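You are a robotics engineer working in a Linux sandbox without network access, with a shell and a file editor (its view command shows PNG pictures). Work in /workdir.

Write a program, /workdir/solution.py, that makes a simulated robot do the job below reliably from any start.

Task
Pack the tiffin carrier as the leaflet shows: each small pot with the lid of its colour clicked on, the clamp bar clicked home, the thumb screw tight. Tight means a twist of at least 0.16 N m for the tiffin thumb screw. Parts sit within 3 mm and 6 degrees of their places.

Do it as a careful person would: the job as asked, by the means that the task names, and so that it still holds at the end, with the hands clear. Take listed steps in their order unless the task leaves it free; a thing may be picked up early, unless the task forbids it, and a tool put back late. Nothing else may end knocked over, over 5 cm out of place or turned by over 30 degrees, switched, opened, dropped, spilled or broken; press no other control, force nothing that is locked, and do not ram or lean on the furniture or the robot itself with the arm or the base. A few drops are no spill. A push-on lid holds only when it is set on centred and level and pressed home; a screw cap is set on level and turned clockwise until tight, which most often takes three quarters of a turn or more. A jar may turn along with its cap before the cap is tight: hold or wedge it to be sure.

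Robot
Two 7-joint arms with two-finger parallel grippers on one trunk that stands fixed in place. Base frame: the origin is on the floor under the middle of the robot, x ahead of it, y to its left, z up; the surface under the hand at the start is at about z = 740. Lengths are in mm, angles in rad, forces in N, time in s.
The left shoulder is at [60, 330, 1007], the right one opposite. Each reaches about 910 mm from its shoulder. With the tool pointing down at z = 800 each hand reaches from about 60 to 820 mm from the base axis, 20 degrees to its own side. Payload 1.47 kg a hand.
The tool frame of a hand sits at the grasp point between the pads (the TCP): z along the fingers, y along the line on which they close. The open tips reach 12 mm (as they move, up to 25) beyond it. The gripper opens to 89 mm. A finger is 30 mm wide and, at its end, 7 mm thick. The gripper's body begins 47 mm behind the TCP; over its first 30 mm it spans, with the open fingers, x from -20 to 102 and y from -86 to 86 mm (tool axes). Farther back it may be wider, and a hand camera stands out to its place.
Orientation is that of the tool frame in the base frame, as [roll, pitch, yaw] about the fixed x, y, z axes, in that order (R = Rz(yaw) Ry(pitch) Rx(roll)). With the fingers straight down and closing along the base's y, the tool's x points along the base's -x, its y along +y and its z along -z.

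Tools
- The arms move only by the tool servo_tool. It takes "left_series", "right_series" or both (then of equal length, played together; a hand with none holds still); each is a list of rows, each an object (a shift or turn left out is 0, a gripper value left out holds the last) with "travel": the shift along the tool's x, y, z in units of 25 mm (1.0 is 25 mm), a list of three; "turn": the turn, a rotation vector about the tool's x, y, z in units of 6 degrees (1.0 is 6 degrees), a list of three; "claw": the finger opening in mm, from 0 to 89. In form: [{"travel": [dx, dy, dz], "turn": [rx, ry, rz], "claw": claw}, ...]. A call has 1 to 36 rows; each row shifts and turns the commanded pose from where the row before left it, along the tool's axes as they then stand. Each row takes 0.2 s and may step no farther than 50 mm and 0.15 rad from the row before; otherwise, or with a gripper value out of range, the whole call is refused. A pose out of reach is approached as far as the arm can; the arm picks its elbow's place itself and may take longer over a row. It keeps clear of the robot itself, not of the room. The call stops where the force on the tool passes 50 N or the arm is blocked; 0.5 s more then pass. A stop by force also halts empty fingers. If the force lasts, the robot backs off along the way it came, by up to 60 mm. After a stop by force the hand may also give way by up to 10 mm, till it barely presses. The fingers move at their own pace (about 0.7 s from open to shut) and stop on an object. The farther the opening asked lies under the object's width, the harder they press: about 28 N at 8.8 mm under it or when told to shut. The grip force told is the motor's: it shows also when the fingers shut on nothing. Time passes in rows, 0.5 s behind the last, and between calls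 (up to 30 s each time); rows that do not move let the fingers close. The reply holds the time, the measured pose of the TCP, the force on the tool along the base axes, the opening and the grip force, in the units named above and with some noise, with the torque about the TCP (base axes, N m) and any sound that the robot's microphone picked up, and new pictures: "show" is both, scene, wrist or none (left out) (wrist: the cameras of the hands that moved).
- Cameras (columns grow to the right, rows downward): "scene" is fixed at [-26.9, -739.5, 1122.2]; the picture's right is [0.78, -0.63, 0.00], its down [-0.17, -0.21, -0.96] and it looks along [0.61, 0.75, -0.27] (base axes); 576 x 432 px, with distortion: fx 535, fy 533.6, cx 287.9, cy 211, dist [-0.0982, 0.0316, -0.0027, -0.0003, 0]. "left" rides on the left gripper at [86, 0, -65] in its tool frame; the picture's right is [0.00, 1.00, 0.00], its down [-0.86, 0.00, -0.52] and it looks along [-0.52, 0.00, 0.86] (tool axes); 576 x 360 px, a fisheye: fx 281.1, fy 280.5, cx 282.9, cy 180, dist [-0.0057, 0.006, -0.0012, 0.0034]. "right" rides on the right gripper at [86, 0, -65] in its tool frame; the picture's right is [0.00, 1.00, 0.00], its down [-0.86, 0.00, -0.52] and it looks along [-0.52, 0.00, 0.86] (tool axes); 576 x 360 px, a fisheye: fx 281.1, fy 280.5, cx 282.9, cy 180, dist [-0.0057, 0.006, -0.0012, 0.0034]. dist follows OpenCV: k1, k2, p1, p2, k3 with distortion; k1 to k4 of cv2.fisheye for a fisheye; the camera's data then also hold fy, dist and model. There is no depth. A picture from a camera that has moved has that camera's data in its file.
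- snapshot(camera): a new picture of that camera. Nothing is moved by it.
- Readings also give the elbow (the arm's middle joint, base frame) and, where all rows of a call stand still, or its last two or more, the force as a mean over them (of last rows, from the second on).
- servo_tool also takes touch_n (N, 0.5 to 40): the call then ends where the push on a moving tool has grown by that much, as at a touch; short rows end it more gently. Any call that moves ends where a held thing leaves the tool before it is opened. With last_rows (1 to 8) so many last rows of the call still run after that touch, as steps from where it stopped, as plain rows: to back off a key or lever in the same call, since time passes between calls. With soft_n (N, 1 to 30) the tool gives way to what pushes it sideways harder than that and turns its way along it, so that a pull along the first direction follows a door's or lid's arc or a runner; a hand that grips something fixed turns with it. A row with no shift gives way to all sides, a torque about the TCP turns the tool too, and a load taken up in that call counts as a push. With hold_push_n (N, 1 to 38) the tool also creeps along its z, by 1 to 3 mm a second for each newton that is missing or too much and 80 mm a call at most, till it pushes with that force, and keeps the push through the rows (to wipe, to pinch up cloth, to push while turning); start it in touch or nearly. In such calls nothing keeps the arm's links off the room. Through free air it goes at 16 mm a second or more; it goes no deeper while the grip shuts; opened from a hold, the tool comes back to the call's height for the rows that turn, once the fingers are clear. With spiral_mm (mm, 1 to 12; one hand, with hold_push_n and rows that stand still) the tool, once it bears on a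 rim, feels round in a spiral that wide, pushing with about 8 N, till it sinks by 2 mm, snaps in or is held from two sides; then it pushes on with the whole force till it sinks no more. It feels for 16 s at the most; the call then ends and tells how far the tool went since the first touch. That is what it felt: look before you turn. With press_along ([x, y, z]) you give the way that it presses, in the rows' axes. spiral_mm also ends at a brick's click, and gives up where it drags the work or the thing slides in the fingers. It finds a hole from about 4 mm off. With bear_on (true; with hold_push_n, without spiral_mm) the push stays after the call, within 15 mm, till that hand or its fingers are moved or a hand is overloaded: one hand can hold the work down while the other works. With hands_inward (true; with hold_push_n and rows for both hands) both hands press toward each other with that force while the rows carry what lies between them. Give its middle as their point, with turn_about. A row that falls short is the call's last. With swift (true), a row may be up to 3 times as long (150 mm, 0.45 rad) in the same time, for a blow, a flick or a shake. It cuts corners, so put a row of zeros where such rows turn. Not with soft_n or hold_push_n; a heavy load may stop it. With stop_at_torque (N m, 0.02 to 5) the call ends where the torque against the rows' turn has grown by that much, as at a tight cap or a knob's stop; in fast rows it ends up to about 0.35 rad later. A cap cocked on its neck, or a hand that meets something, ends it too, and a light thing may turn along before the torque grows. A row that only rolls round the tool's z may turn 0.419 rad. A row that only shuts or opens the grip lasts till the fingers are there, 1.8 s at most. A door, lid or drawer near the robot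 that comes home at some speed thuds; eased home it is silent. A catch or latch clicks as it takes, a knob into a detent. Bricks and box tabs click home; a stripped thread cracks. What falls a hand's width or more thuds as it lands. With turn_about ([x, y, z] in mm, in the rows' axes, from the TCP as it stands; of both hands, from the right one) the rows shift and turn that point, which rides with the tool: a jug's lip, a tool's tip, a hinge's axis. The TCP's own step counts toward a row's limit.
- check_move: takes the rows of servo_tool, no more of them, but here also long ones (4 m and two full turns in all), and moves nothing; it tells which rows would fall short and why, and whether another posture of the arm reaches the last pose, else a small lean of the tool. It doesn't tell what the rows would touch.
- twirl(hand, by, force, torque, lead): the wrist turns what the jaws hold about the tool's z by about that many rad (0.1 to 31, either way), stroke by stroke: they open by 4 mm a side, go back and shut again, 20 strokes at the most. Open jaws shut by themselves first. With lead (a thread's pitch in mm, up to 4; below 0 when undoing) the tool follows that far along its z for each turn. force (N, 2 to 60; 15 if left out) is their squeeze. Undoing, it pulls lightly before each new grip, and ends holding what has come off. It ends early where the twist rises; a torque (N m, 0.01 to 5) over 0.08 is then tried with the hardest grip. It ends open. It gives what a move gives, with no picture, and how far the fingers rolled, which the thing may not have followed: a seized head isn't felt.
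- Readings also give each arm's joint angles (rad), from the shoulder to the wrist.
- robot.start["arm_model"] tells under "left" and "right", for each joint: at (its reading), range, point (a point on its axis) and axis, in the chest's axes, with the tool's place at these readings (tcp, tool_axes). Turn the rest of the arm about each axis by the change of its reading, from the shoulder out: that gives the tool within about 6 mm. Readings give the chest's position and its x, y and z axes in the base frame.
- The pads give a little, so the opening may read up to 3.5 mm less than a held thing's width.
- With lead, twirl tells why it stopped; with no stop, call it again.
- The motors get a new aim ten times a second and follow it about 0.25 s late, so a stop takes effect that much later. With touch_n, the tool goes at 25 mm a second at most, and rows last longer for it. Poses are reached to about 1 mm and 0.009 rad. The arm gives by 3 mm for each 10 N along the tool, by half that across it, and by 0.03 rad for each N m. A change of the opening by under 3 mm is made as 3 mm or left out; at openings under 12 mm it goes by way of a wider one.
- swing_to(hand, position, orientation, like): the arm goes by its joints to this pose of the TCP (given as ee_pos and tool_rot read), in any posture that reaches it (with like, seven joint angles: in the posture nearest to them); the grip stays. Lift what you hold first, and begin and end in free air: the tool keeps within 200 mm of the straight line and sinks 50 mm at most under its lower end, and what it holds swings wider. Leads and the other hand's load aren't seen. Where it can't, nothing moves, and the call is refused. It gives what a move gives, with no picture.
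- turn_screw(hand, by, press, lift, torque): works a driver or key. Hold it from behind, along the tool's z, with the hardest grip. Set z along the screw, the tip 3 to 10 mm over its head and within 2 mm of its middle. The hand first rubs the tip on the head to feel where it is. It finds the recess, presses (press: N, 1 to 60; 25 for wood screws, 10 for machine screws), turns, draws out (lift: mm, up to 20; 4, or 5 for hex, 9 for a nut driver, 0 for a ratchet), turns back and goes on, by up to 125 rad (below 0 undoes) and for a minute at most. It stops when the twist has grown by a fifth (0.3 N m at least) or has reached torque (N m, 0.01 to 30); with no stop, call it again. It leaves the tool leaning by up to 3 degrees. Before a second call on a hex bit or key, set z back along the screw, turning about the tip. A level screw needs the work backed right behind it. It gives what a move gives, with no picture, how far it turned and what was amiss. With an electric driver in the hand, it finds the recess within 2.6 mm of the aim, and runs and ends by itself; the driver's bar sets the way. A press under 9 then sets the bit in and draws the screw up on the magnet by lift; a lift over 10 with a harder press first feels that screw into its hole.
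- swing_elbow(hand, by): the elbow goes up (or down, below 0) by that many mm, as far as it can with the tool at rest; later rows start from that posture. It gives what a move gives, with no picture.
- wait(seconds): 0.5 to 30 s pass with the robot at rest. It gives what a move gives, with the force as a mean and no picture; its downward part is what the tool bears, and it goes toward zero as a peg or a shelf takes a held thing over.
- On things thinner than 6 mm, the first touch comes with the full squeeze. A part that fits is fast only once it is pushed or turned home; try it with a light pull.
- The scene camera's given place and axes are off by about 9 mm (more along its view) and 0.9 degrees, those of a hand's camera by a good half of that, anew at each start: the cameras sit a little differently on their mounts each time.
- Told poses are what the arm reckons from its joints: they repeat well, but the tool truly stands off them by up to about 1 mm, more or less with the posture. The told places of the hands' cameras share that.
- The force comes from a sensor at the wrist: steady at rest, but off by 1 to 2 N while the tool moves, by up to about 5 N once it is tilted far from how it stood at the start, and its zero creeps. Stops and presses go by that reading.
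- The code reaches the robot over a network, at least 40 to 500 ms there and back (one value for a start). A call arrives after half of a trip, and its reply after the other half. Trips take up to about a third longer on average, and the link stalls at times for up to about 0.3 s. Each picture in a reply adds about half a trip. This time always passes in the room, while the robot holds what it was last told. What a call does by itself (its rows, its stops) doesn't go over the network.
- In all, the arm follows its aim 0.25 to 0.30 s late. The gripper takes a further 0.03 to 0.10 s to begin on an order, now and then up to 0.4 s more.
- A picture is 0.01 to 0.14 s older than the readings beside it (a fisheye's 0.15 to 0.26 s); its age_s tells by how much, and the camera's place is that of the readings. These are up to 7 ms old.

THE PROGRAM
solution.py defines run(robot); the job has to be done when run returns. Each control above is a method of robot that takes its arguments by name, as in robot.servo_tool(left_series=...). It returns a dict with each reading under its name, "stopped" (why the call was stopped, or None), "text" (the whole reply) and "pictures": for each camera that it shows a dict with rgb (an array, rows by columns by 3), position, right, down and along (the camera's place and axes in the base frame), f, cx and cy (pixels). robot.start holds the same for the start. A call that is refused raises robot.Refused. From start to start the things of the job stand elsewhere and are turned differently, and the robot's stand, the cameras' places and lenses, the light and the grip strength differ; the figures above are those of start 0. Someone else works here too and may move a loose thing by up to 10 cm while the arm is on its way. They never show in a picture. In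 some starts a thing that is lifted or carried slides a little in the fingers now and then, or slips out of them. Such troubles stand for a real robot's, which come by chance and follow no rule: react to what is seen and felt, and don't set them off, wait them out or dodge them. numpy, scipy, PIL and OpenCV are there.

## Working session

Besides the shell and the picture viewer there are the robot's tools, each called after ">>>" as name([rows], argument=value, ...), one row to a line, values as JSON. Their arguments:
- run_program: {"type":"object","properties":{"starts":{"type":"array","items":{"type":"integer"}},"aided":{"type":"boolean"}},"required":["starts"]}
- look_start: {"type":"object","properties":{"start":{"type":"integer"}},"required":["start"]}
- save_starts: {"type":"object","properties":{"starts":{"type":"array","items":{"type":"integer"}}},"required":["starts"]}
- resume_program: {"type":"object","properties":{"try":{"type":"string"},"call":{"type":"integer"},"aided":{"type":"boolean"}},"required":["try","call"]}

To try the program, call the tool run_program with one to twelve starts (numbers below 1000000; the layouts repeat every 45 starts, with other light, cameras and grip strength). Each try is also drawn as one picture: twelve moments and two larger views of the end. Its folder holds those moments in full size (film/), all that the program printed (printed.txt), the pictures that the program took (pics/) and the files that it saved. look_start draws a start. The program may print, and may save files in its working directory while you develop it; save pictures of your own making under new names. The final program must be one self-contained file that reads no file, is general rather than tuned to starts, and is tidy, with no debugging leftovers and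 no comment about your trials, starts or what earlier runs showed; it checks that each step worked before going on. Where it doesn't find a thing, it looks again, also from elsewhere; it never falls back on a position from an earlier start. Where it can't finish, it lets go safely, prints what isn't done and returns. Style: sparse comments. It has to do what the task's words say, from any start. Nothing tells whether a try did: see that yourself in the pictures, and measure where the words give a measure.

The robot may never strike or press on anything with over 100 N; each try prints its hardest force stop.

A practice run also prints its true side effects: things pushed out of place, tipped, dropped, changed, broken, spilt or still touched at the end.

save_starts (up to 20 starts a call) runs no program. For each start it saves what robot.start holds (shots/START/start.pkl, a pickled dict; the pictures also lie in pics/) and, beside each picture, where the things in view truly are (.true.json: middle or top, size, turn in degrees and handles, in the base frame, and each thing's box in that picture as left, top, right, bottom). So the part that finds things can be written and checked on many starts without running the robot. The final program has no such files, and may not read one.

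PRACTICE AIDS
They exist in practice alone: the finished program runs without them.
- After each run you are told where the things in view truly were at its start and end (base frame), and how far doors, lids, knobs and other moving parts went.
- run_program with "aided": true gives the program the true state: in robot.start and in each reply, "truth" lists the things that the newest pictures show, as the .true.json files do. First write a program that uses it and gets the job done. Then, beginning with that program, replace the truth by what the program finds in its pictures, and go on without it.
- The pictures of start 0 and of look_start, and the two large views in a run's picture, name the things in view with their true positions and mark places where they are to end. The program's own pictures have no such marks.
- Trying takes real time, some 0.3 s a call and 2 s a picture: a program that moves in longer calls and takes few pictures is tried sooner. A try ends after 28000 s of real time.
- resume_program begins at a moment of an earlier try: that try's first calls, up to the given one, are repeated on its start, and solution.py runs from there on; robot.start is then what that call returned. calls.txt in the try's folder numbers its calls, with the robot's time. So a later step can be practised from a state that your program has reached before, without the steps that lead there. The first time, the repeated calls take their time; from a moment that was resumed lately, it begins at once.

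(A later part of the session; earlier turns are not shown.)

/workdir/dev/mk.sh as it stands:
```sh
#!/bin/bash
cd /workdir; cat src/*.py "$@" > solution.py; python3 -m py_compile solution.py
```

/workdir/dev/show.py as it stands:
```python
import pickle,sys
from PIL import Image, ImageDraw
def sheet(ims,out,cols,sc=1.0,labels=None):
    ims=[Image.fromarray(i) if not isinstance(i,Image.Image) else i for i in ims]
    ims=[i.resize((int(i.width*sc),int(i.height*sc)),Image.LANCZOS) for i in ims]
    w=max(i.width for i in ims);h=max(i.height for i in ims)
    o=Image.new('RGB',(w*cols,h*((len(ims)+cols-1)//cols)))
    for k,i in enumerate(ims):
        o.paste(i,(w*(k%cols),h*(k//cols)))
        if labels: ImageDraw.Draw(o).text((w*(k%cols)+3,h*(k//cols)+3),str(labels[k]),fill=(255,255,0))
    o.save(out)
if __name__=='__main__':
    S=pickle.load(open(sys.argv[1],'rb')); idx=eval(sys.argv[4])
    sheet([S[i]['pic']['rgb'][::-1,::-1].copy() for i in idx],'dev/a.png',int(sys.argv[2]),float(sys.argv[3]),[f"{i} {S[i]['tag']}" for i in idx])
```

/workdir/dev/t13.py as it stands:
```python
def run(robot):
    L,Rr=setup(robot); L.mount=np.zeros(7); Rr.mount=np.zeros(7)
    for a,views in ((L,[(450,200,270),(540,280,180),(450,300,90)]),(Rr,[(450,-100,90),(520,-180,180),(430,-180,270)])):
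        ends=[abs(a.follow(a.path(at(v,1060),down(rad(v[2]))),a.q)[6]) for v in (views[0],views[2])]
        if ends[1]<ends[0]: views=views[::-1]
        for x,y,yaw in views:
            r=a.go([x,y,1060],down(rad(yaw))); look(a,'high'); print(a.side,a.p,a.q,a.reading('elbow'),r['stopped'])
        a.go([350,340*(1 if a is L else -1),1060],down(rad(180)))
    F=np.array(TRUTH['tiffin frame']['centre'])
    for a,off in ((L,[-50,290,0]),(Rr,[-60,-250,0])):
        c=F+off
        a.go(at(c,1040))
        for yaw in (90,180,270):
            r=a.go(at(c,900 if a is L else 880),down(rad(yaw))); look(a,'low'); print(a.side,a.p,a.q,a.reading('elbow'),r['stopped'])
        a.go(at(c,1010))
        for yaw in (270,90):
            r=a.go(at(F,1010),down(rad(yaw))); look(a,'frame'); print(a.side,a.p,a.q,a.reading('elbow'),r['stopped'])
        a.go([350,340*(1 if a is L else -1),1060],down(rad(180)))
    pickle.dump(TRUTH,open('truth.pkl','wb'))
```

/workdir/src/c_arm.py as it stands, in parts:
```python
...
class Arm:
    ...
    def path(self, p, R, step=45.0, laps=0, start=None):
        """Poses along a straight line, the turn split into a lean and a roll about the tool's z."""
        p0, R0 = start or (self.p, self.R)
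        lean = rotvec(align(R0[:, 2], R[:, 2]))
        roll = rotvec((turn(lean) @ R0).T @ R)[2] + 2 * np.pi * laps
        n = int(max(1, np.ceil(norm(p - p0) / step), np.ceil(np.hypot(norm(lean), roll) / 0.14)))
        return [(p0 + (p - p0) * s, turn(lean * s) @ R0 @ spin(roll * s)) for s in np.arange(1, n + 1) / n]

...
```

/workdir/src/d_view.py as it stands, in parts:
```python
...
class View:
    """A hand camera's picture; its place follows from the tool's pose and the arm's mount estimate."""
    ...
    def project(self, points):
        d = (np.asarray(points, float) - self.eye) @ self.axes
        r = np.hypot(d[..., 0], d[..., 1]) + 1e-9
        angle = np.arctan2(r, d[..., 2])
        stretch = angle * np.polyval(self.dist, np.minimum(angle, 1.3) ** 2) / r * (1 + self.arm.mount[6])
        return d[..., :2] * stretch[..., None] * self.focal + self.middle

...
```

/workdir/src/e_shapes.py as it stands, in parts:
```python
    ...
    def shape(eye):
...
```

>>> run_program(starts=[3,7], aided=true)

```text
start 3: the program ran to its end; ended at 86 s after 40 calls; force stops 0; side effects: none; picture: runs/018_start3/film.png
truly, at the start (base frame, mm): rice tin middle [557.0, 250.0, 774.0], turned 79.0 degrees; dal tin middle [500.0, 449.0, 774.0], turned -70.0 degrees; egg curry tin middle [320.0, 440.0, 774.0], turned -90.0 degrees; divided tin middle [296.0, 277.0, 774.0], turned -13.0 degrees; chutney pot middle [405.0, -317.0, 764.0], turned 18.0 degrees; laddoo middle [239.0, -39.0, 768.0], turned 81.0 degrees; pickle pot middle [257.0, -160.0, 764.0], turned -76.0 degrees; laddoo middle [290.0, -407.0, 758.0], turned 101.0 degrees; tiffin lid middle [474.0, -59.0, 765.0], turned 83.0 degrees; chutney pot lid middle [267.0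, -285.0, 758.0], turned -168.0 degrees; pickle pot lid middle [400.0, -200.0, 758.0], turned 121.0 degrees; tiffin clamp bar middle [485.0, -255.0, 770.0], turned -90.0 degrees; tiffin thumb screw middle [320.0, -403.0, 754.0], turned 48.0 degrees; tiffin frame middle [450.0, 90.0, 856.0], turned -90.0 degrees; tiffin parts board middle [400.0, 90.0, 757.0], turned -90.0 degrees
truly, at the end (base frame, mm): rice tin middle [557.0, 250.0, 774.0], turned 79.0 degrees; dal tin middle [500.0, 449.0, 774.0], turned -70.0 degrees; egg curry tin middle [320.0, 440.0, 774.0], turned -90.0 degrees; divided tin middle [296.0, 277.0, 774.0], turned -13.0 degrees; chutney pot middle [405.0, -317.0, 764.0], turned 18.0 degrees; laddoo middle [239.0, -39.0, 768.0], turned 81.0 degrees; pickle pot middle [257.0, -160.0, 764.0], turned -76.0 degrees; laddoo middle [290.0, -407.0, 758.0], turned 101.0 degrees; tiffin lid middle [474.0, -59.0, 765.0], turned 83.0 degrees; chutney pot lid middle [267.0, -285.0, 758.0], turned -168.0 degrees; pickle pot lid middle [400.0, -200.0, 758.0], turned 121.0 degrees; tiffin clamp bar middle [485.0, -255.0, 770.0], turned -90.0 degrees; tiffin thumb screw middle [320.0, -403.0, 754.0], turned 48.0 degrees; tiffin frame middle [450.0, 90.0, 856.0], turned -90.0 degrees; tiffin parts board middle [400.0, 90.0, 757.0], turned -90.0 degrees
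left [ 449.7  300.3 1060.3] [ 0.45 -0.32 -0.32  2.08 -0.1   1.36 -1.4 ] [  26.2  364.  1301. ] None
left [ 539.7  279.8 1059.7] [ 0.33  0.01 -0.23  1.76  0.    1.37  0.1 ] [ 115.   324.2 1299. ] None
left [ 451.1  199.4 1059.7] [ 0.34 -0.22 -0.01  2.01 -0.01  1.36  1.9 ] [  46.9  335.  1303.9] None
right [ 429.6 -180.4 1060.7] [ 1.11 -0.35 -0.61  2.05 -0.2   1.38 -1.  ] [  60.  -397.2 1297.1] None
right [ 520.6 -180.  1059.2] [ 0.9   0.03 -0.59  1.75  0.02  1.38  0.3 ] [ 115.  -308.1 1299. ] None
right [ 449.5 -100.4 1060.3] [ 0.93 -0.1  -0.37  1.88 -0.04  1.36  2.14] [  86.9 -326.  1302.9] None
left [399.7 380.  900.5] [ 0.89 -0.61 -0.97  2.55 -0.58  1.04 -1.24] [   2.8  468.1 1264. ] None
left [399.7 380.1 900.3] [ 0.58 -0.45 -0.7   2.58 -0.35  0.94  0.13] [   3.  408. 1289.] None
left [400.4 380.7 900.6] [ 0.28 -0.37 -0.42  2.58 -0.19  0.91  1.58] [   7.1  368.  1297.1] None
left [ 450.6   89.9 1009.8] [ 0.53 -0.06  0.02  1.99  0.01  1.22  2.12] [  89.   311.9 1303. ] None
left [ 450.8   90.  1009.6] [ 0.57 -0.06 -0.02  1.98 -0.01  1.23 -1.02] [  91.1  311.  1301.9] None
right [ 390.  -158.9  880.3] [ 0.89 -0.22 -0.41  2.52 -0.12  0.82  2.15] [  66.  -356.1 1302.9] None
right [ 390.3 -160.   879.4] [ 1.14 -0.25 -0.65  2.52 -0.21  0.83  0.64] [  74.9 -373.  1300.8] None
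right [ 390.  -160.5  880.6] [ 1.39 -0.33 -0.9   2.52 -0.33  0.86 -0.84] [  89.1 -399.1 1295. ] None
right [ 448.9   89.8 1010.8] [ 1.41  0.42 -0.75  1.48  0.29  1.35 -0.94] [ 120.1 -182.9 1258.9] None
right [ 448.8   89.2 1010.3] [ 1.7   0.69 -1.29  1.45  0.66  1.49  2.  ] [  84.  -127.9 1224. ] None

start 7: the program ran to its end; ended at 97 s after 40 calls; force stops 0; side effects: none; picture: runs/018_start7/film.png
truly, at the start (base frame, mm): rice tin middle [635.0, 215.0, 774.0], turned -90.0 degrees; dal tin middle [668.0, 401.0, 774.0], turned 155.0 degrees; egg curry tin middle [475.0, 423.0, 774.0], turned -107.0 degrees; divided tin middle [470.0, 215.0, 774.0], turned -90.0 degrees; chutney pot middle [425.0, 85.0, 764.0], turned -138.0 degrees; laddoo middle [410.0, -349.0, 768.0], turned -168.0 degrees; pickle pot middle [537.0, -80.0, 764.0], turned -25.0 degrees; laddoo middle [568.0, -170.0, 768.0], turned 31.0 degrees; tiffin lid middle [689.0, -129.0, 765.0], turned -35.0 degrees; chutney pot lid middle [395.0, -211.0, 758.0], turned 32.0 degrees; pickle pot lid middle [492.0, 49.0, 758.0], turned -87.0 degrees; tiffin clamp bar middle [635.0, -305.0, 770.0], turned -90.0 degrees; tiffin thumb screw middle [458.0, -276.0, 767.0], turned -125.0 degrees; tiffin frame middle [600.0, 40.0, 856.0], turned -90.0 degrees; tiffin parts board middle [550.0, 40.0, 757.0], turned -90.0 degrees
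truly, at the end (base frame, mm): rice tin middle [635.0, 215.0, 774.0], turned -90.0 degrees; dal tin middle [668.0, 401.0, 774.0], turned 155.0 degrees; egg curry tin middle [475.0, 423.0, 774.0], turned -107.0 degrees; divided tin middle [470.0, 215.0, 774.0], turned -90.0 degrees; chutney pot middle [425.0, 85.0, 764.0], turned -138.0 degrees; laddoo middle [410.0, -349.0, 768.0], turned -168.0 degrees; pickle pot middle [537.0, -80.0, 764.0], turned -25.0 degrees; laddoo middle [568.0, -170.0, 768.0], turned 31.0 degrees; tiffin lid middle [689.0, -129.0, 765.0], turned -35.0 degrees; chutney pot lid middle [395.0, -211.0, 758.0], turned 32.0 degrees; pickle pot lid middle [492.0, 49.0, 758.0], turned -87.0 degrees; tiffin clamp bar middle [635.0, -305.0, 770.0], turned -90.0 degrees; tiffin thumb screw middle [458.0, -276.0, 767.0], turned -125.0 degrees
left [ 450.1  299.9 1059.1] [ 0.37 -0.31 -0.25  2.08 -0.08  1.36 -1.42] [  27.   357.  1302.1] None
left [ 539.5  279.4 1060.1] [ 0.26  0.01 -0.16  1.76  0.01  1.38  0.1 ] [ 115.9  324.1 1299.1] None
left [ 450.8  199.6 1059.9] [ 0.27 -0.23  0.05  2.01  0.01  1.36  1.89] [  43.9  332.  1304.3] None
right [ 429.4 -180.  1059.4] [ 1.15 -0.36 -0.64  2.06 -0.22  1.38 -0.99] [  63. -401. 1296.] None
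right [ 520.4 -180.3 1059.2] [ 0.93  0.03 -0.63  1.75  0.02  1.38  0.3 ] [ 115.2 -307.8 1298.9] None
right [ 450.1  -99.7 1059.5] [ 0.96 -0.1  -0.41  1.88 -0.04  1.36  2.14] [  88.  -326.  1303.1] None
left [549.7 330.  899.3] [ 0.4   0.15 -0.41  2.07  0.08  0.93 -1.62] [ 153.9  313.  1289.1] None
left [550.  330.2 900. ] [ 0.57  0.17 -0.59  2.07  0.11  0.94 -0.09] [ 154.2  305.  1288.2] None
left [550.1 330.1 900.4] [ 0.74  0.19 -0.77  2.07  0.17  0.93  1.45] [ 152.9  294.9 1287.9] None
left [ 599.8   39.8 1009.2] [ 0.87  0.56 -0.57  1.24  0.3   1.43  1.9 ] [ 204.9  201.  1232. ] None
left [ 600.3   39.5 1009.1] [ 0.55  0.5  -0.08  1.24  0.04  1.4  -1.09] [ 221.1  236.  1239.1] None
right [ 540.5 -210.2  879.8] [ 1.39  0.53 -1.27  2.04  0.6   1.02  1.39] [ 138.1 -181.1 1252. ] None
right [ 540.3 -209.8  880.3] [ 1.18  0.32 -0.99  2.07  0.34  0.92  0.  ] [ 146.1 -236.1 1276. ] None
right [ 540.2 -210.1  880. ] [ 0.94  0.24 -0.73  2.07  0.21  0.89 -1.48] [ 152.  -262.9 1282.2] None
right [ 600.2   40.2 1010. ] [ 0.87  0.79 -0.57  0.86  0.39  1.58 -1.12] [ 236.  -166.  1181.9] None
right [ 600.2   40.1 1010.5] [ 1.01  0.9  -0.98  0.84  0.71  1.66  1.9 ] [ 228.2 -144.1 1167.1] None
```

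```bash
cd /workdir; python3 dev/show.py runs/018_start3/shots.pkl 4 .82 "range(16)"
```

```text
(no output)
```

View /workdir/dev/a.png

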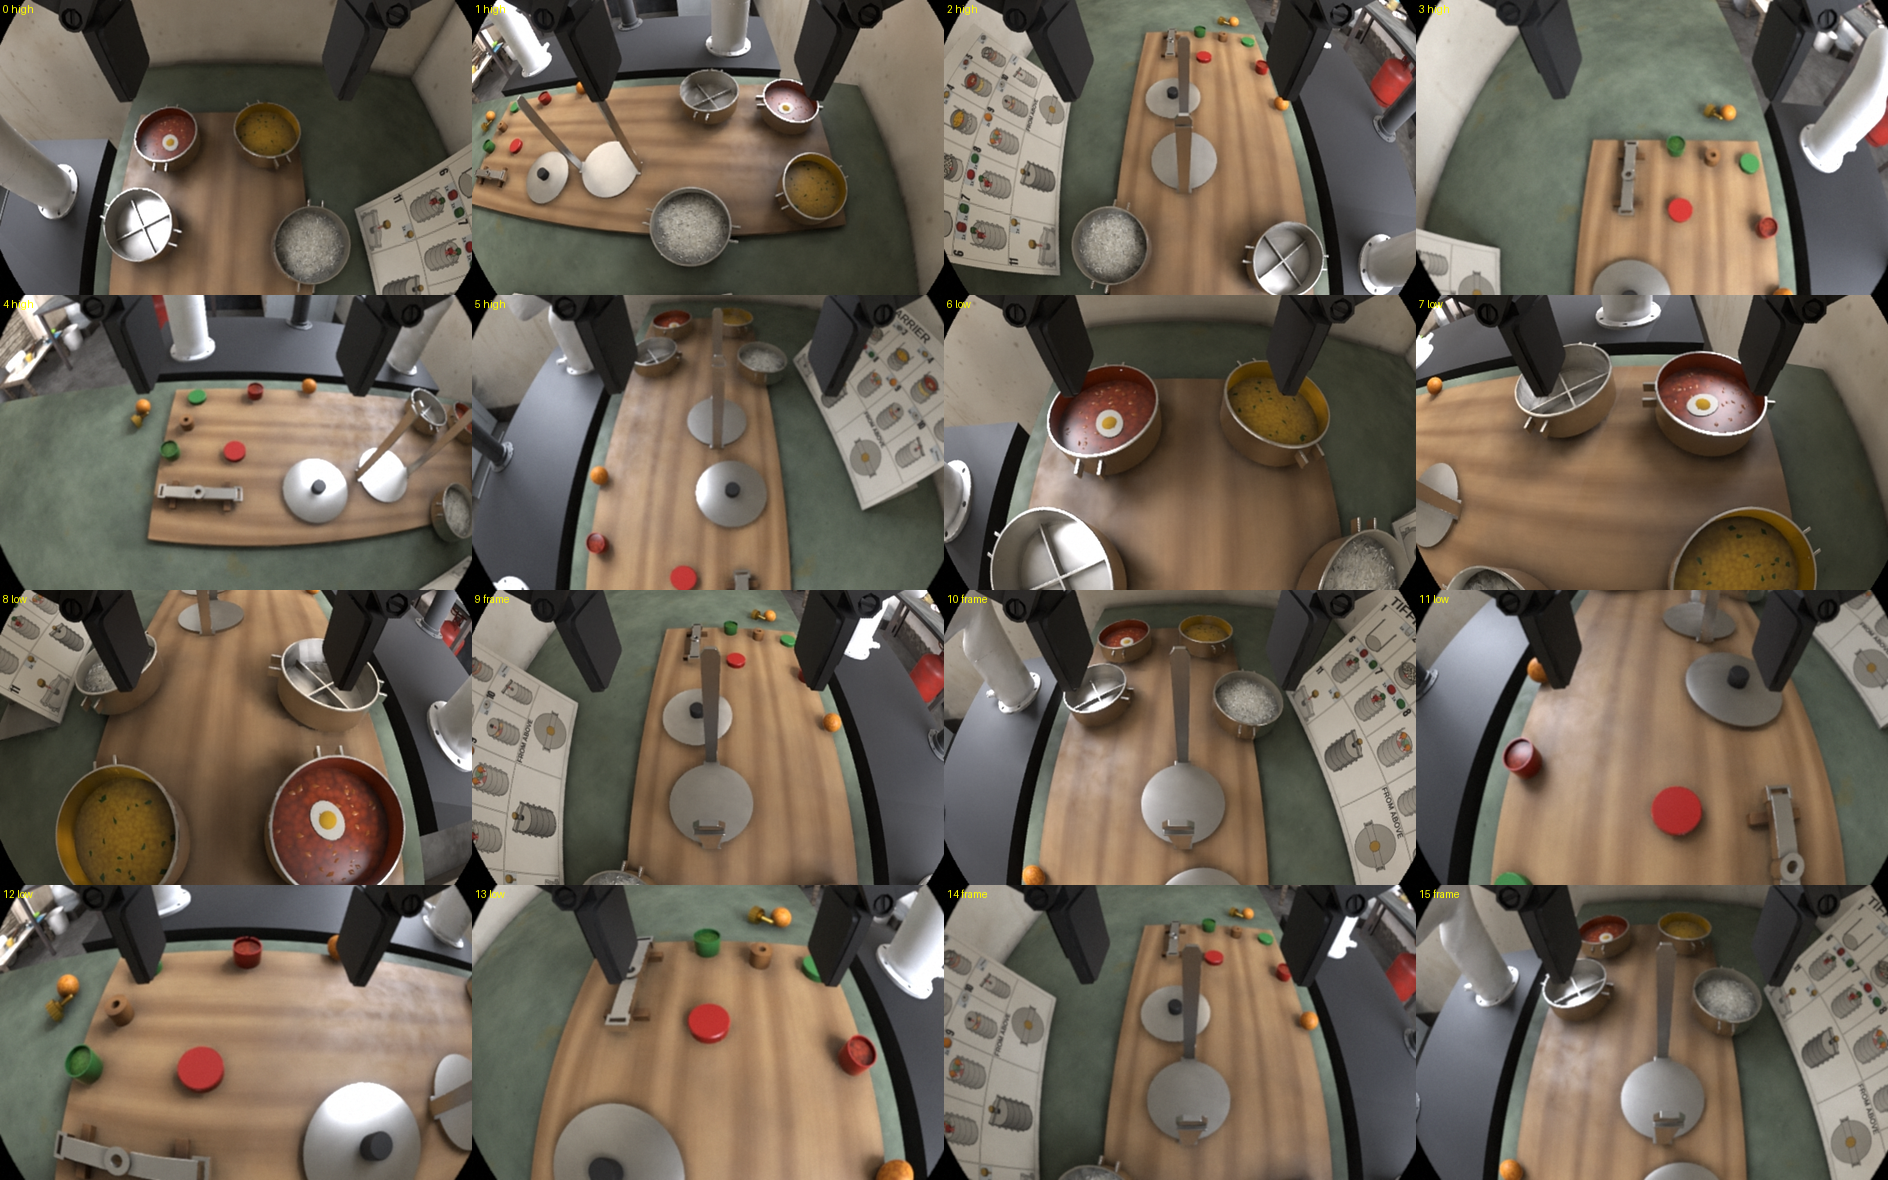

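```bash
cd /workdir; sed -i "s/; print(a.side,a.p,a.q,a.reading('elbow'),r\['stopped'\])//" dev/t13.py; dev/mk.sh dev/t2.py dev/t13.py; grep -c print dev/t13.py
```

```text
0
```

>>> run_program(starts=[0,2,4,6,8,10,12,13,14,15,18,19], aided=true)

```text
start 0: the program ran to its end; ended at 87 s after 40 calls; force stops 0; side effects: none; picture: runs/019_start0/film.png
truly, at the start (base frame, mm): rice tin middle [585.0, 215.0, 774.0], turned -90.0 degrees; dal tin middle [635.0, 386.0, 774.0], turned -151.0 degrees; egg curry tin middle [411.0, 418.0, 774.0], turned -32.0 degrees; divided tin middle [406.0, 214.0, 774.0], turned -113.0 degrees; chutney pot middle [410.0, -219.0, 764.0], turned 156.0 degrees; laddoo middle [440.0, 34.0, 768.0], turned 16.0 degrees; pickle pot middle [347.0, -35.0, 764.0], turned 147.0 degrees; laddoo middle [424.0, -25.0, 768.0], turned -116.0 degrees; tiffin lid middle [635.0, -123.0, 765.0], turned 107.0 degrees; chutney pot lid middle [421.0, -290.0, 758.0], turned 146.0 degrees; pickle pot lid middle [518.0, -376.0, 758.0], turned -26.0 degrees; tiffin clamp bar middle [585.0, -305.0, 770.0], turned -90.0 degrees; tiffin thumb screw middle [479.0, -270.0, 767.0], turned 112.0 degrees; tiffin frame middle [550.0, 40.0, 856.0], turned -90.0 degrees; tiffin parts board middle [500.0, 40.0, 757.0], turned -90.0 degrees
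truly, at the end (base frame, mm): rice tin middle [585.0, 215.0, 774.0], turned -90.0 degrees; dal tin middle [635.0, 386.0, 774.0], turned -151.0 degrees; egg curry tin middle [411.0, 418.0, 774.0], turned -32.0 degrees; divided tin middle [406.0, 214.0, 774.0], turned -113.0 degrees; chutney pot middle [410.0, -219.0, 764.0], turned 156.0 degrees; laddoo middle [440.0, 34.0, 768.0], turned 16.0 degrees; pickle pot middle [347.0, -35.0, 764.0], turned 147.0 degrees; laddoo middle [424.0, -25.0, 768.0], turned -116.0 degrees; tiffin lid middle [635.0, -123.0, 765.0], turned 107.0 degrees; chutney pot lid middle [421.0, -290.0, 758.0], turned 146.0 degrees; pickle pot lid middle [518.0, -376.0, 758.0], turned -26.0 degrees; tiffin clamp bar middle [585.0, -305.0, 770.0], turned -90.0 degrees; tiffin thumb screw middle [479.0, -270.0, 767.0], turned 112.0 degrees

start 2: the program ran to its end; ended at 86 s after 40 calls; force stops 0; side effects: none; picture: runs/019_start2/film.png
truly, at the start (base frame, mm): rice tin middle [496.0, 314.0, 774.0], turned 171.0 degrees; dal tin middle [540.0, 512.0, 774.0], turned -52.0 degrees; egg curry tin middle [329.0, 509.0, 774.0], turned -104.0 degrees; divided tin middle [320.0, 315.0, 774.0], turned -90.0 degrees; chutney pot middle [263.0, 151.0, 764.0], turned 77.0 degrees; laddoo middle [279.0, -231.0, 768.0], turned 27.0 degrees; pickle pot middle [388.0, -117.0, 764.0], turned 96.0 degrees; laddoo middle [439.0, -234.0, 768.0], turned 10.0 degrees; tiffin lid middle [485.0, -40.0, 765.0], turned -90.0 degrees; chutney pot lid middle [375.0, 12.0, 758.0], turned -106.0 degrees; pickle pot lid middle [351.0, 156.0, 758.0], turned 30.0 degrees; tiffin clamp bar middle [485.0, -205.0, 770.0], turned -90.0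 degrees; tiffin thumb screw middle [249.0, 63.0, 767.0], turned 108.0 degrees; tiffin frame middle [450.0, 140.0, 856.0], turned -90.0 degrees; tiffin parts board middle [400.0, 140.0, 757.0], turned -90.0 degrees; tiffin leaflet middle [780.0, 62.0, 873.0], turned -105.0 degrees
truly, at the end (base frame, mm): rice tin middle [496.0, 314.0, 774.0], turned 171.0 degrees; dal tin middle [540.0, 512.0, 774.0], turned -52.0 degrees; egg curry tin middle [329.0, 509.0, 774.0], turned -104.0 degrees; divided tin middle [320.0, 315.0, 774.0], turned -90.0 degrees; chutney pot middle [263.0, 151.0, 764.0], turned 77.0 degrees; laddoo middle [279.0, -231.0, 768.0], turned 27.0 degrees; pickle pot middle [388.0, -117.0, 764.0], turned 96.0 degrees; laddoo middle [439.0, -234.0, 768.0], turned 10.0 degrees; tiffin lid middle [485.0, -40.0, 765.0], turned -90.0 degrees; chutney pot lid middle [375.0, 12.0, 758.0], turned -106.0 degrees; pickle pot lid middle [351.0, 156.0, 758.0], turned 30.0 degrees; tiffin clamp bar middle [485.0, -205.0, 770.0], turned -90.0 degrees; tiffin thumb screw middle [249.0, 63.0, 767.0], turned 108.0 degrees; tiffin frame middle [450.0, 140.0, 856.0], turned -90.0 degrees; tiffin parts board middle [400.0, 140.0, 757.0], turned -90.0 degrees

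start 4: the program ran to its end; ended at 85 s after 40 calls; force stops 0; side effects: none; picture: runs/019_start4/film.png
truly, at the start (base frame, mm): rice tin middle [589.0, 241.0, 774.0], turned 171.0 degrees; dal tin middle [646.0, 423.0, 774.0], turned 12.0 degrees; egg curry tin middle [469.0, 506.0, 774.0], turned -76.0 degrees; divided tin middle [420.0, 265.0, 774.0], turned -90.0 degrees; chutney pot middle [353.0, 147.0, 764.0], turned -76.0 degrees; laddoo middle [345.0, -70.0, 768.0], turned -101.0 degrees; pickle pot middle [416.0, 109.0, 764.0], turned 42.0 degrees; laddoo middle [532.0, -282.0, 768.0], turned -94.0 degrees; tiffin lid middle [660.0, -91.0, 765.0], turned 116.0 degrees; chutney pot lid middle [391.0, -320.0, 758.0], turned -177.0 degrees; pickle pot lid middle [491.0, -112.0, 758.0], turned -120.0 degrees; tiffin clamp bar middle [585.0, -255.0, 770.0], turned -90.0 degrees; tiffin thumb screw middle [411.0, -61.0, 767.0], turned 127.0 degrees; tiffin frame middle [550.0, 90.0, 856.0], turned -90.0 degrees; tiffin parts board middle [500.0, 90.0, 757.0], turned -90.0 degrees
truly, at the end (base frame, mm): rice tin middle [589.0, 241.0, 774.0], turned 171.0 degrees; dal tin middle [646.0, 423.0, 774.0], turned 12.0 degrees; egg curry tin middle [469.0, 506.0, 774.0], turned -76.0 degrees; divided tin middle [420.0, 265.0, 774.0], turned -90.0 degrees; chutney pot middle [353.0, 147.0, 764.0], turned -76.0 degrees; laddoo middle [345.0, -70.0, 768.0], turned -101.0 degrees; pickle pot middle [416.0, 109.0, 764.0], turned 42.0 degrees; laddoo middle [532.0, -282.0, 768.0], turned -94.0 degrees; tiffin lid middle [660.0, -91.0, 765.0], turned 116.0 degrees; chutney pot lid middle [391.0, -320.0, 758.0], turned -177.0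 degrees; pickle pot lid middle [491.0, -112.0, 758.0], turned -120.0 degrees; tiffin clamp bar middle [585.0, -255.0, 770.0], turned -90.0 degrees; tiffin thumb screw middle [411.0, -61.0, 767.0], turned 127.0 degrees; tiffin frame middle [550.0, 90.0, 856.0], turned -90.0 degrees; tiffin parts board middle [500.0, 90.0, 757.0], turned -90.0 degrees

start 6: the program ran to its end; ended at 94 s after 40 calls; force stops 0; side effects: none; picture: runs/019_start6/film.png
truly, at the start (base frame, mm): rice tin middle [621.0, 162.0, 774.0], turned -174.0 degrees; dal tin middle [602.0, 371.0, 774.0], turned -40.0 degrees; egg curry tin middle [357.0, 369.0, 774.0], turned -100.0 degrees; divided tin middle [370.0, 165.0, 774.0], turned -90.0 degrees; chutney pot middle [326.0, 14.0, 764.0], turned -76.0 degrees; laddoo middle [432.0, -152.0, 768.0], turned 119.0 degrees; pickle pot middle [341.0, -102.0, 764.0], turned -118.0 degrees; laddoo middle [361.0, -287.0, 768.0], turned -99.0 degrees; tiffin lid middle [565.0, -192.0, 765.0], turned 146.0 degrees; chutney pot lid middle [323.0, -212.0, 758.0], turned -120.0 degrees; pickle pot lid middle [434.0, -244.0, 758.0], turned 13.0 degrees; tiffin clamp bar middle [535.0, -355.0, 770.0], turned -90.0 degrees; tiffin thumb screw middle [304.0, -417.0, 767.0], turned 53.0 degrees; tiffin frame middle [500.0, -10.0, 856.0], turned -90.0 degrees; tiffin parts board middle [450.0, -10.0, 757.0], turned -90.0 degrees
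truly, at the end (base frame, mm): rice tin middle [621.0, 162.0, 774.0], turned -174.0 degrees; dal tin middle [602.0, 371.0, 774.0], turned -40.0 degrees; egg curry tin middle [357.0, 369.0, 774.0], turned -100.0 degrees; divided tin middle [370.0, 165.0, 774.0], turned -90.0 degrees; chutney pot middle [326.0, 14.0, 764.0], turned -76.0 degrees; laddoo middle [432.0, -152.0, 768.0], turned 119.0 degrees; pickle pot middle [341.0, -102.0, 764.0], turned -118.0 degrees; laddoo middle [361.0, -287.0, 768.0], turned -99.0 degrees; tiffin lid middle [565.0, -192.0, 765.0], turned 146.0 degrees; chutney pot lid middle [323.0, -212.0, 758.0], turned -120.0 degrees; pickle pot lid middle [434.0, -244.0, 758.0], turned 13.0 degrees; tiffin clamp bar middle [535.0, -355.0, 770.0], turned -90.0 degrees; tiffin thumb screw middle [304.0, -417.0, 767.0], turned 53.0 degrees

start 8: the program ran to its end; ended at 101 s after 40 calls; force stops 0; side effects: none; picture: runs/019_start8/film.png
truly, at the start (base frame, mm): rice tin middle [527.0, 309.0, 774.0], turned 69.0 degrees; dal tin middle [552.0, 552.0, 774.0], turned 177.0 degrees; egg curry tin middle [363.0, 532.0, 774.0], turned -128.0 degrees; divided tin middle [331.0, 307.0, 774.0], turned 16.0 degrees; chutney pot middle [396.0, 13.0, 764.0], turned -5.0 degrees; laddoo middle [385.0, -76.0, 768.0], turned -32.0 degrees; pickle pot middle [286.0, -81.0, 764.0], turned 24.0 degrees; laddoo middle [308.0, 72.0, 768.0], turned -46.0 degrees; tiffin lid middle [559.0, -22.0, 765.0], turned -151.0 degrees; chutney pot lid middle [340.0, 170.0, 758.0], turned 29.0 degrees; pickle pot lid middle [283.0, -216.0, 758.0], turned -34.0 degrees; tiffin clamp bar middle [485.0, -205.0, 770.0], turned -90.0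 degrees; tiffin thumb screw middle [440.0, -254.0, 767.0], turned -27.0 degrees; tiffin frame middle [450.0, 140.0, 856.0], turned -90.0 degrees; tiffin parts board middle [400.0, 140.0, 757.0], turned -90.0 degrees; tiffin leaflet middle [784.0, 107.0, 873.0], turned -96.0 degrees
truly, at the end (base frame, mm): rice tin middle [527.0, 309.0, 774.0], turned 69.0 degrees; dal tin middle [552.0, 552.0, 774.0], turned 177.0 degrees; egg curry tin middle [363.0, 532.0, 774.0], turned -128.0 degrees; divided tin middle [331.0, 307.0, 774.0], turned 16.0 degrees; chutney pot middle [396.0, 13.0, 764.0], turned -5.0 degrees; laddoo middle [385.0, -76.0, 768.0], turned -32.0 degrees; pickle pot middle [286.0, -81.0, 764.0], turned 24.0 degrees; laddoo middle [308.0, 72.0, 768.0], turned -46.0 degrees; tiffin lid middle [559.0, -22.0, 765.0], turned -151.0 degrees; chutney pot lid middle [340.0, 170.0, 758.0], turned 29.0 degrees; pickle pot lid middle [283.0, -216.0, 758.0], turned -34.0 degrees; tiffin clamp bar middle [485.0, -205.0, 770.0], turned -90.0 degrees; tiffin thumb screw middle [440.0, -254.0, 767.0], turned -27.0 degrees; tiffin frame middle [450.0, 140.0, 856.0], turned -90.0 degrees; tiffin parts board middle [400.0, 140.0, 757.0], turned -90.0 degrees

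start 10: the program ran to its end; ended at 103 s after 40 calls; force stops 0; side effects: none; picture: runs/019_start10/film.png
truly, at the start (base frame, mm): rice tin middle [535.0, 215.0, 774.0], turned -90.0 degrees; dal tin middle [587.0, 408.0, 774.0], turned -153.0 degrees; egg curry tin middle [378.0, 476.0, 774.0], turned 66.0 degrees; divided tin middle [367.0, 254.0, 774.0], turned -69.0 degrees; chutney pot middle [402.0, 85.0, 764.0], turned -126.0 degrees; laddoo middle [436.0, -263.0, 768.0], turned -7.0 degrees; pickle pot middle [296.0, -3.0, 764.0], turned 133.0 degrees; laddoo middle [488.0, -328.0, 768.0], turned -178.0 degrees; tiffin lid middle [508.0, -110.0, 765.0], turned -177.0 degrees; chutney pot lid middle [288.0, -105.0, 758.0], turned 26.0 degrees; pickle pot lid middle [314.0, -183.0, 758.0], turned -171.0 degrees; tiffin clamp bar middle [535.0, -305.0, 770.0], turned -90.0 degrees; tiffin thumb screw middle [321.0, -285.0, 767.0], turned 123.0 degrees; tiffin frame middle [500.0, 40.0, 856.0], turned -90.0 degrees; tiffin parts board middle [450.0, 40.0, 757.0], turned -90.0 degrees
truly, at the end (base frame, mm): rice tin middle [535.0, 215.0, 774.0], turned -90.0 degrees; dal tin middle [587.0, 408.0, 774.0], turned -153.0 degrees; egg curry tin middle [378.0, 476.0, 774.0], turned 66.0 degrees; divided tin middle [367.0, 254.0, 774.0], turned -69.0 degrees; chutney pot middle [402.0, 85.0, 764.0], turned -126.0 degrees; laddoo middle [436.0, -263.0, 768.0], turned -7.0 degrees; pickle pot middle [296.0, -3.0, 764.0], turned 133.0 degrees; laddoo middle [488.0, -328.0, 768.0], turned -178.0 degrees; tiffin lid middle [508.0, -110.0, 765.0], turned -177.0 degrees; chutney pot lid middle [288.0, -105.0, 758.0], turned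 26.0 degrees; pickle pot lid middle [314.0, -183.0, 758.0], turned -171.0 degrees; tiffin clamp bar middle [535.0, -305.0, 770.0], turned -90.0 degrees; tiffin thumb screw middle [321.0, -285.0, 767.0], turned 123.0 degrees; tiffin frame middle [500.0, 40.0, 856.0], turned -90.0 degrees; tiffin parts board middle [450.0, 40.0, 757.0], turned -90.0 degrees

start 12: the program ran to its end; ended at 87 s after 40 calls; force stops 0; side effects: none; picture: runs/019_start12/film.png
truly, at the start (base frame, mm): rice tin middle [541.0, 214.0, 774.0], turned 145.0 degrees; dal tin middle [533.0, 425.0, 774.0], turned 81.0 degrees; egg curry tin middle [324.0, 372.0, 774.0], turned 11.0 degrees; divided tin middle [320.0, 215.0, 774.0], turned -90.0 degrees; chutney pot middle [410.0, -249.0, 764.0], turned -76.0 degrees; laddoo middle [318.0, -238.0, 768.0], turned 35.0 degrees; pickle pot middle [425.0, -371.0, 764.0], turned 123.0 degrees; laddoo middle [256.0, -291.0, 768.0], turned -2.0 degrees; tiffin lid middle [535.0, -142.0, 765.0], turned -5.0 degrees; chutney pot lid middle [256.0, -165.0, 758.0], turned 114.0 degrees; pickle pot lid middle [259.0, -13.0, 758.0], turned 82.0 degrees; tiffin clamp bar middle [485.0, -305.0, 770.0], turned -90.0 degrees; tiffin thumb screw middle [313.0, -10.0, 767.0], turned 0.0 degrees; tiffin frame middle [450.0, 40.0, 856.0], turned -90.0 degrees; tiffin parts board middle [400.0, 40.0, 757.0], turned -90.0 degrees; tiffin leaflet middle [777.0, -6.0, 873.0], turned -87.0 degrees
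truly, at the end (base frame, mm): rice tin middle [541.0, 214.0, 774.0], turned 145.0 degrees; dal tin middle [533.0, 425.0, 774.0], turned 81.0 degrees; egg curry tin middle [324.0, 372.0, 774.0], turned 11.0 degrees; divided tin middle [320.0, 215.0, 774.0], turned -90.0 degrees; chutney pot middle [410.0, -249.0, 764.0], turned -76.0 degrees; laddoo middle [318.0, -238.0, 768.0], turned 35.0 degrees; pickle pot middle [425.0, -371.0, 764.0], turned 123.0 degrees; laddoo middle [256.0, -291.0, 768.0], turned -2.0 degrees; tiffin lid middle [535.0, -142.0, 765.0], turned -5.0 degrees; chutney pot lid middle [256.0, -165.0, 758.0], turned 114.0 degrees; pickle pot lid middle [259.0, -13.0, 758.0], turned 82.0 degrees; tiffin clamp bar middle [485.0, -305.0, 770.0], turned -90.0 degrees; tiffin thumb screw middle [313.0, -10.0, 767.0], turned 0.0 degrees; tiffin frame middle [450.0, 40.0, 856.0], turned -90.0 degrees; tiffin parts board middle [400.0, 40.0, 757.0], turned -90.0 degrees

start 13: the program ran to its end; ended at 96 s after 40 calls; force stops 0; side effects: none; picture: runs/019_start13/film.png
truly, at the start (base frame, mm): rice tin middle [506.0, 270.0, 774.0], turned 169.0 degrees; dal tin middle [549.0, 442.0, 774.0], turned -171.0 degrees; egg curry tin middle [327.0, 483.0, 772.0], turned -143.0 degrees; divided tin middle [310.0, 169.0, 774.0], turned 93.0 degrees; chutney pot middle [290.0, -233.0, 764.0], turned -109.0 degrees; laddoo middle [311.0, -388.0, 768.0], turned 1.0 degrees; pickle pot middle [257.0, -122.0, 764.0], turned 87.0 degrees; laddoo middle [350.0, -252.0, 768.0], turned -114.0 degrees; tiffin lid middle [513.0, -146.0, 765.0], turned -86.0 degrees; chutney pot lid middle [265.0, 46.0, 758.0], turned 98.0 degrees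; pickle pot lid middle [409.0, -367.0, 758.0], turned 11.0 degrees; tiffin clamp bar middle [485.0, -305.0, 770.0], turned -90.0 degrees; tiffin thumb screw middle [254.0, -363.0, 767.0], turned 92.0 degrees; tiffin frame middle [450.0, 40.0, 856.0], turned -90.0 degrees; tiffin parts board middle [400.0, 40.0, 757.0], turned -90.0 degrees
truly, at the end (base frame, mm): rice tin middle [506.0, 270.0, 774.0], turned 169.0 degrees; dal tin middle [549.0, 442.0, 774.0], turned -171.0 degrees; egg curry tin middle [327.0, 483.0, 772.0], turned -143.0 degrees; divided tin middle [310.0, 169.0, 774.0], turned 93.0 degrees; chutney pot middle [290.0, -233.0, 764.0], turned -109.0 degrees; laddoo middle [311.0, -388.0, 768.0], turned 1.0 degrees; pickle pot middle [257.0, -122.0, 764.0], turned 87.0 degrees; laddoo middle [350.0, -252.0, 768.0], turned -114.0 degrees; tiffin lid middle [513.0, -146.0, 765.0], turned -86.0 degrees; chutney pot lid middle [265.0, 46.0, 758.0], turned 98.0 degrees; pickle pot lid middle [409.0, -367.0, 758.0], turned 11.0 degrees; tiffin clamp bar middle [485.0, -305.0, 770.0], turned -90.0 degrees; tiffin thumb screw middle [254.0, -363.0, 767.0], turned 92.0 degrees; tiffin frame middle [450.0, 40.0, 856.0], turned -90.0 degrees; tiffin parts board middle [400.0, 40.0, 757.0], turned -90.0 degrees

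start 14: the program ran to its end; ended at 84 s after 40 calls; force stops 0; side effects: none; picture: runs/019_start14/film.png
truly, at the start (base frame, mm): rice tin middle [485.0, 165.0, 774.0], turned -90.0 degrees; dal tin middle [492.0, 397.0, 774.0], turned 139.0 degrees; egg curry tin middle [301.0, 429.0, 773.0], turned 10.0 degrees; divided tin middle [274.0, 146.0, 774.0], turned 91.0 degrees; chutney pot middle [369.0, -361.0, 764.0], turned -144.0 degrees; laddoo middle [302.0, -202.0, 768.0], turned -29.0 degrees; pickle pot middle [308.0, 20.0, 764.0], turned -36.0 degrees; laddoo middle [240.0, -307.0, 768.0], turned 110.0 degrees; tiffin lid middle [479.0, -207.0, 765.0], turned 94.0 degrees; chutney pot lid middle [246.0, -77.0, 758.0], turned -13.0 degrees; pickle pot lid middle [404.0, -426.0, 758.0], turned 174.0 degrees; tiffin clamp bar middle [485.0, -355.0, 770.0], turned -90.0 degrees; tiffin thumb screw middle [215.0, -187.0, 751.0], turned 157.0 degrees; tiffin frame middle [450.0, -10.0, 856.0], turned -90.0 degrees; tiffin parts board middle [400.0, -10.0, 757.0], turned -90.0 degrees
truly, at the end (base frame, mm): rice tin middle [485.0, 165.0, 774.0], turned -90.0 degrees; dal tin middle [492.0, 397.0, 774.0], turned 139.0 degrees; egg curry tin middle [301.0, 429.0, 773.0], turned 10.0 degrees; divided tin middle [274.0, 146.0, 774.0], turned 91.0 degrees; chutney pot middle [369.0, -361.0, 764.0], turned -144.0 degrees; laddoo middle [302.0, -202.0, 768.0], turned -29.0 degrees; pickle pot middle [308.0, 20.0, 764.0], turned -36.0 degrees; laddoo middle [240.0, -307.0, 768.0], turned 110.0 degrees; tiffin lid middle [479.0, -207.0, 765.0], turned 94.0 degrees; chutney pot lid middle [246.0, -77.0, 758.0], turned -13.0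 degrees; pickle pot lid middle [404.0, -426.0, 758.0], turned 174.0 degrees; tiffin clamp bar middle [485.0, -355.0, 770.0], turned -90.0 degrees; tiffin thumb screw middle [215.0, -187.0, 751.0], turned 157.0 degrees; tiffin frame middle [450.0, -10.0, 856.0], turned -90.0 degrees

start 15: the program ran to its end; ended at 91 s after 40 calls; force stops 0; side effects: none; picture: runs/019_start15/film.png
truly, at the start (base frame, mm): rice tin middle [535.0, 165.0, 774.0], turned -90.0 degrees; dal tin middle [568.0, 319.0, 774.0], turned 8.0 degrees; egg curry tin middle [349.0, 383.0, 774.0], turned -71.0 degrees; divided tin middle [350.0, 155.0, 774.0], turned 82.0 degrees; chutney pot middle [413.0, -122.0, 764.0], turned -93.0 degrees; laddoo middle [301.0, -62.0, 768.0], turned 34.0 degrees; pickle pot middle [462.0, -395.0, 764.0], turned -173.0 degrees; laddoo middle [375.0, -296.0, 768.0], turned -89.0 degrees; tiffin lid middle [535.0, -190.0, 765.0], turned -90.0 degrees; chutney pot lid middle [319.0, -310.0, 758.0], turned -26.0 degrees; pickle pot lid middle [368.0, -55.0, 758.0], turned -79.0 degrees; tiffin clamp bar middle [535.0, -355.0, 770.0], turned -90.0 degrees; tiffin thumb screw middle [364.0, -468.0, 759.0], turned -95.0 degrees; tiffin frame middle [500.0, -10.0, 856.0], turned -90.0 degrees; tiffin parts board middle [450.0, -10.0, 757.0], turned -90.0 degrees; tiffin leaflet middle [834.0, -21.0, 873.0], turned -102.0 degrees
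truly, at the end (base frame, mm): rice tin middle [535.0, 165.0, 774.0], turned -90.0 degrees; dal tin middle [568.0, 319.0, 774.0], turned 8.0 degrees; egg curry tin middle [349.0, 383.0, 774.0], turned -71.0 degrees; divided tin middle [350.0, 155.0, 774.0], turned 82.0 degrees; chutney pot middle [413.0, -122.0, 764.0], turned -93.0 degrees; laddoo middle [301.0, -62.0, 768.0], turned 34.0 degrees; pickle pot middle [462.0, -395.0, 764.0], turned -173.0 degrees; laddoo middle [375.0, -296.0, 768.0], turned -89.0 degrees; tiffin lid middle [535.0, -190.0, 765.0], turned -90.0 degrees; chutney pot lid middle [319.0, -310.0, 758.0], turned -26.0 degrees; pickle pot lid middle [368.0, -55.0, 758.0], turned -79.0 degrees; tiffin clamp bar middle [535.0, -355.0, 770.0], turned -90.0 degrees; tiffin thumb screw middle [364.0, -468.0, 759.0], turned -95.0 degrees

start 18: the program ran to its end; ended at 97 s after 40 calls; force stops 0; side effects: none; picture: runs/019_start18/film.png
truly, at the start (base frame, mm): rice tin middle [535.0, 215.0, 774.0], turned -90.0 degrees; dal tin middle [599.0, 404.0, 774.0], turned -25.0 degrees; egg curry tin middle [391.0, 422.0, 774.0], turned 92.0 degrees; divided tin middle [340.0, 109.0, 774.0], turned 7.0 degrees; chutney pot middle [308.0, -327.0, 764.0], turned 64.0 degrees; laddoo middle [297.0, -386.0, 768.0], turned -141.0 degrees; pickle pot middle [437.0, -146.0, 764.0], turned -17.0 degrees; laddoo middle [302.0, -217.0, 768.0], turned -6.0 degrees; tiffin lid middle [535.0, -140.0, 765.0], turned -90.0 degrees; chutney pot lid middle [296.0, -143.0, 758.0], turned 57.0 degrees; pickle pot lid middle [445.0, -342.0, 758.0], turned -133.0 degrees; tiffin clamp bar middle [535.0, -305.0, 770.0], turned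 -90.0 degrees; tiffin thumb screw middle [485.0, -284.0, 767.0], turned -149.0 degrees; tiffin frame middle [500.0, 40.0, 856.0], turned -90.0 degrees; tiffin parts board middle [450.0, 40.0, 757.0], turned -90.0 degrees; tiffin leaflet middle [750.0, -90.0, 873.0], turned -93.0 degrees
truly, at the end (base frame, mm): rice tin middle [535.0, 215.0, 774.0], turned -90.0 degrees; dal tin middle [599.0, 404.0, 774.0], turned -25.0 degrees; egg curry tin middle [391.0, 422.0, 774.0], turned 92.0 degrees; divided tin middle [340.0, 109.0, 774.0], turned 7.0 degrees; chutney pot middle [308.0, -327.0, 764.0], turned 64.0 degrees; laddoo middle [297.0, -386.0, 768.0], turned -141.0 degrees; pickle pot middle [437.0, -146.0, 764.0], turned -17.0 degrees; laddoo middle [302.0, -217.0, 768.0], turned -6.0 degrees; tiffin lid middle [535.0, -140.0, 765.0], turned -90.0 degrees; chutney pot lid middle [296.0, -143.0, 758.0], turned 57.0 degrees; pickle pot lid middle [445.0, -342.0, 758.0], turned -133.0 degrees; tiffin clamp bar middle [535.0, -305.0, 770.0], turned -90.0 degrees; tiffin thumb screw middle [485.0, -284.0, 767.0], turned -149.0 degrees; tiffin frame middle [500.0, 40.0, 856.0], turned -90.0 degrees; tiffin parts board middle [450.0, 40.0, 757.0], turned -90.0 degrees

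start 19: the program ran to its end; ended at 86 s after 40 calls; force stops 0; side effects: none; picture: runs/019_start19/film.png
truly, at the start (base frame, mm): rice tin middle [485.0, 265.0, 774.0], turned -90.0 degrees; dal tin middle [514.0, 503.0, 774.0], turned -126.0 degrees; egg curry tin middle [319.0, 505.0, 774.0], turned 124.0 degrees; divided tin middle [316.0, 317.0, 774.0], turned -175.0 degrees; chutney pot middle [343.0, 106.0, 764.0], turned 37.0 degrees; laddoo middle [428.0, -335.0, 768.0], turned -47.0 degrees; pickle pot middle [298.0, 32.0, 764.0], turned -108.0 degrees; laddoo middle [261.0, -428.0, 757.0], turned -179.0 degrees; tiffin lid middle [511.0, -87.0, 765.0], turned -69.0 degrees; chutney pot lid middle [241.0, 29.0, 758.0], turned 96.0 degrees; pickle pot lid middle [346.0, -139.0, 758.0], turned 78.0 degrees; tiffin clamp bar middle [485.0, -255.0, 770.0], turned -90.0 degrees; tiffin thumb screw middle [366.0, -62.0, 767.0], turned -78.0 degrees; tiffin frame middle [450.0, 90.0, 856.0], turned -90.0 degrees; tiffin leaflet middle [720.0, 91.0, 873.0], turned -91.0 degrees; tiffin parts board middle [400.0, 90.0, 757.0], turned -90.0 degrees
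truly, at the end (base frame, mm): rice tin middle [485.0, 265.0, 774.0], turned -90.0 degrees; dal tin middle [514.0, 503.0, 774.0], turned -126.0 degrees; egg curry tin middle [319.0, 505.0, 774.0], turned 124.0 degrees; divided tin middle [316.0, 317.0, 774.0], turned -175.0 degrees; chutney pot middle [343.0, 106.0, 764.0], turned 37.0 degrees; laddoo middle [428.0, -335.0, 768.0], turned -47.0 degrees; pickle pot middle [298.0, 32.0, 764.0], turned -108.0 degrees; laddoo middle [261.0, -428.0, 757.0], turned -179.0 degrees; tiffin lid middle [511.0, -87.0, 765.0], turned -69.0 degrees; chutney pot lid middle [241.0, 29.0, 758.0], turned 96.0 degrees; pickle pot lid middle [346.0, -139.0, 758.0], turned 78.0 degrees; tiffin clamp bar middle [485.0, -255.0, 770.0], turned -90.0 degrees; tiffin thumb screw middle [366.0, -62.0, 767.0], turned -78.0 degrees; tiffin frame middle [450.0, 90.0, 856.0], turned -90.0 degrees; tiffin parts board middle [400.0, 90.0, 757.0], turned -90.0 degrees
```

```bash
cd /workdir; cat > dev/off.py <<'E'
import pickle,sys,types,glob,time
for f in sorted(glob.glob('src/*.py')):
    if f<'src/m': exec(open(f).read())
sys.path.insert(0,'dev'); from show import sheet
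np.set_printoptions(precision=2,suppress=True,linewidth=200)
RUNS={int(p.split('start')[1]):p for p in glob.glob('runs/018_*')+glob.glob('runs/019_*')}
def load(path):
    arms={s:types.SimpleNamespace(mount=np.zeros(7),side=s) for s in('left','right')}
    S=pickle.load(open(path+'/shots.pkl','rb')); V=[]; T={}
    for s in S:
        a=arms[s['side']]; a.p=s['p']; a.width=s['w']
        v=View(s['pic'],a); v.raw=s['pic']['rgb']; v.tag=s['tag']; v.truth=s.get('truth'); V.append(v)
        for t in s.get('truth') or []: T[(t['name'],tuple(t['centre']))]=t
    return V,list(T.values()),arms
def overlay(v,shape,R,p,k=3,marks=None,box=None):
    cs=shape(R.T@(v.eye-p)); uv=np.vstack([v.project(p+c[0]@R.T) for c in cs])
    im=cv2.resize(v.raw,None,fx=k,fy=k,interpolation=cv2.INTER_CUBIC)
    for u in uv: cv2.circle(im,tuple(((u+.5)*k-.5).round().astype(int).tolist()),1,(0,255,255),-1)
    if box:
        c=((uv.min(0)+uv.max(0))/2*k).astype(int); im=np.pad(im,((box,box),(box,box),(0,0))); c=np.clip(c,0,[576*k,360*k])+box
        im=im[c[1]-box//2:c[1]+box//2,c[0]-box//2:c[0]+box//2]
    return im[::-1,::-1].copy()
E
python3 - <<'E'
exec(open('dev/off.py').read())
ims=[];l=[]
for s in sorted(RUNS):
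    V,T,A=load(RUNS[s]); ims+=[V[1].raw[::-1,::-1].copy(),V[4].raw[::-1,::-1].copy()]; l+=[s,s]
sheet(ims,'dev/a.png',4,.82,l)
E
```

```text
(no output)
```

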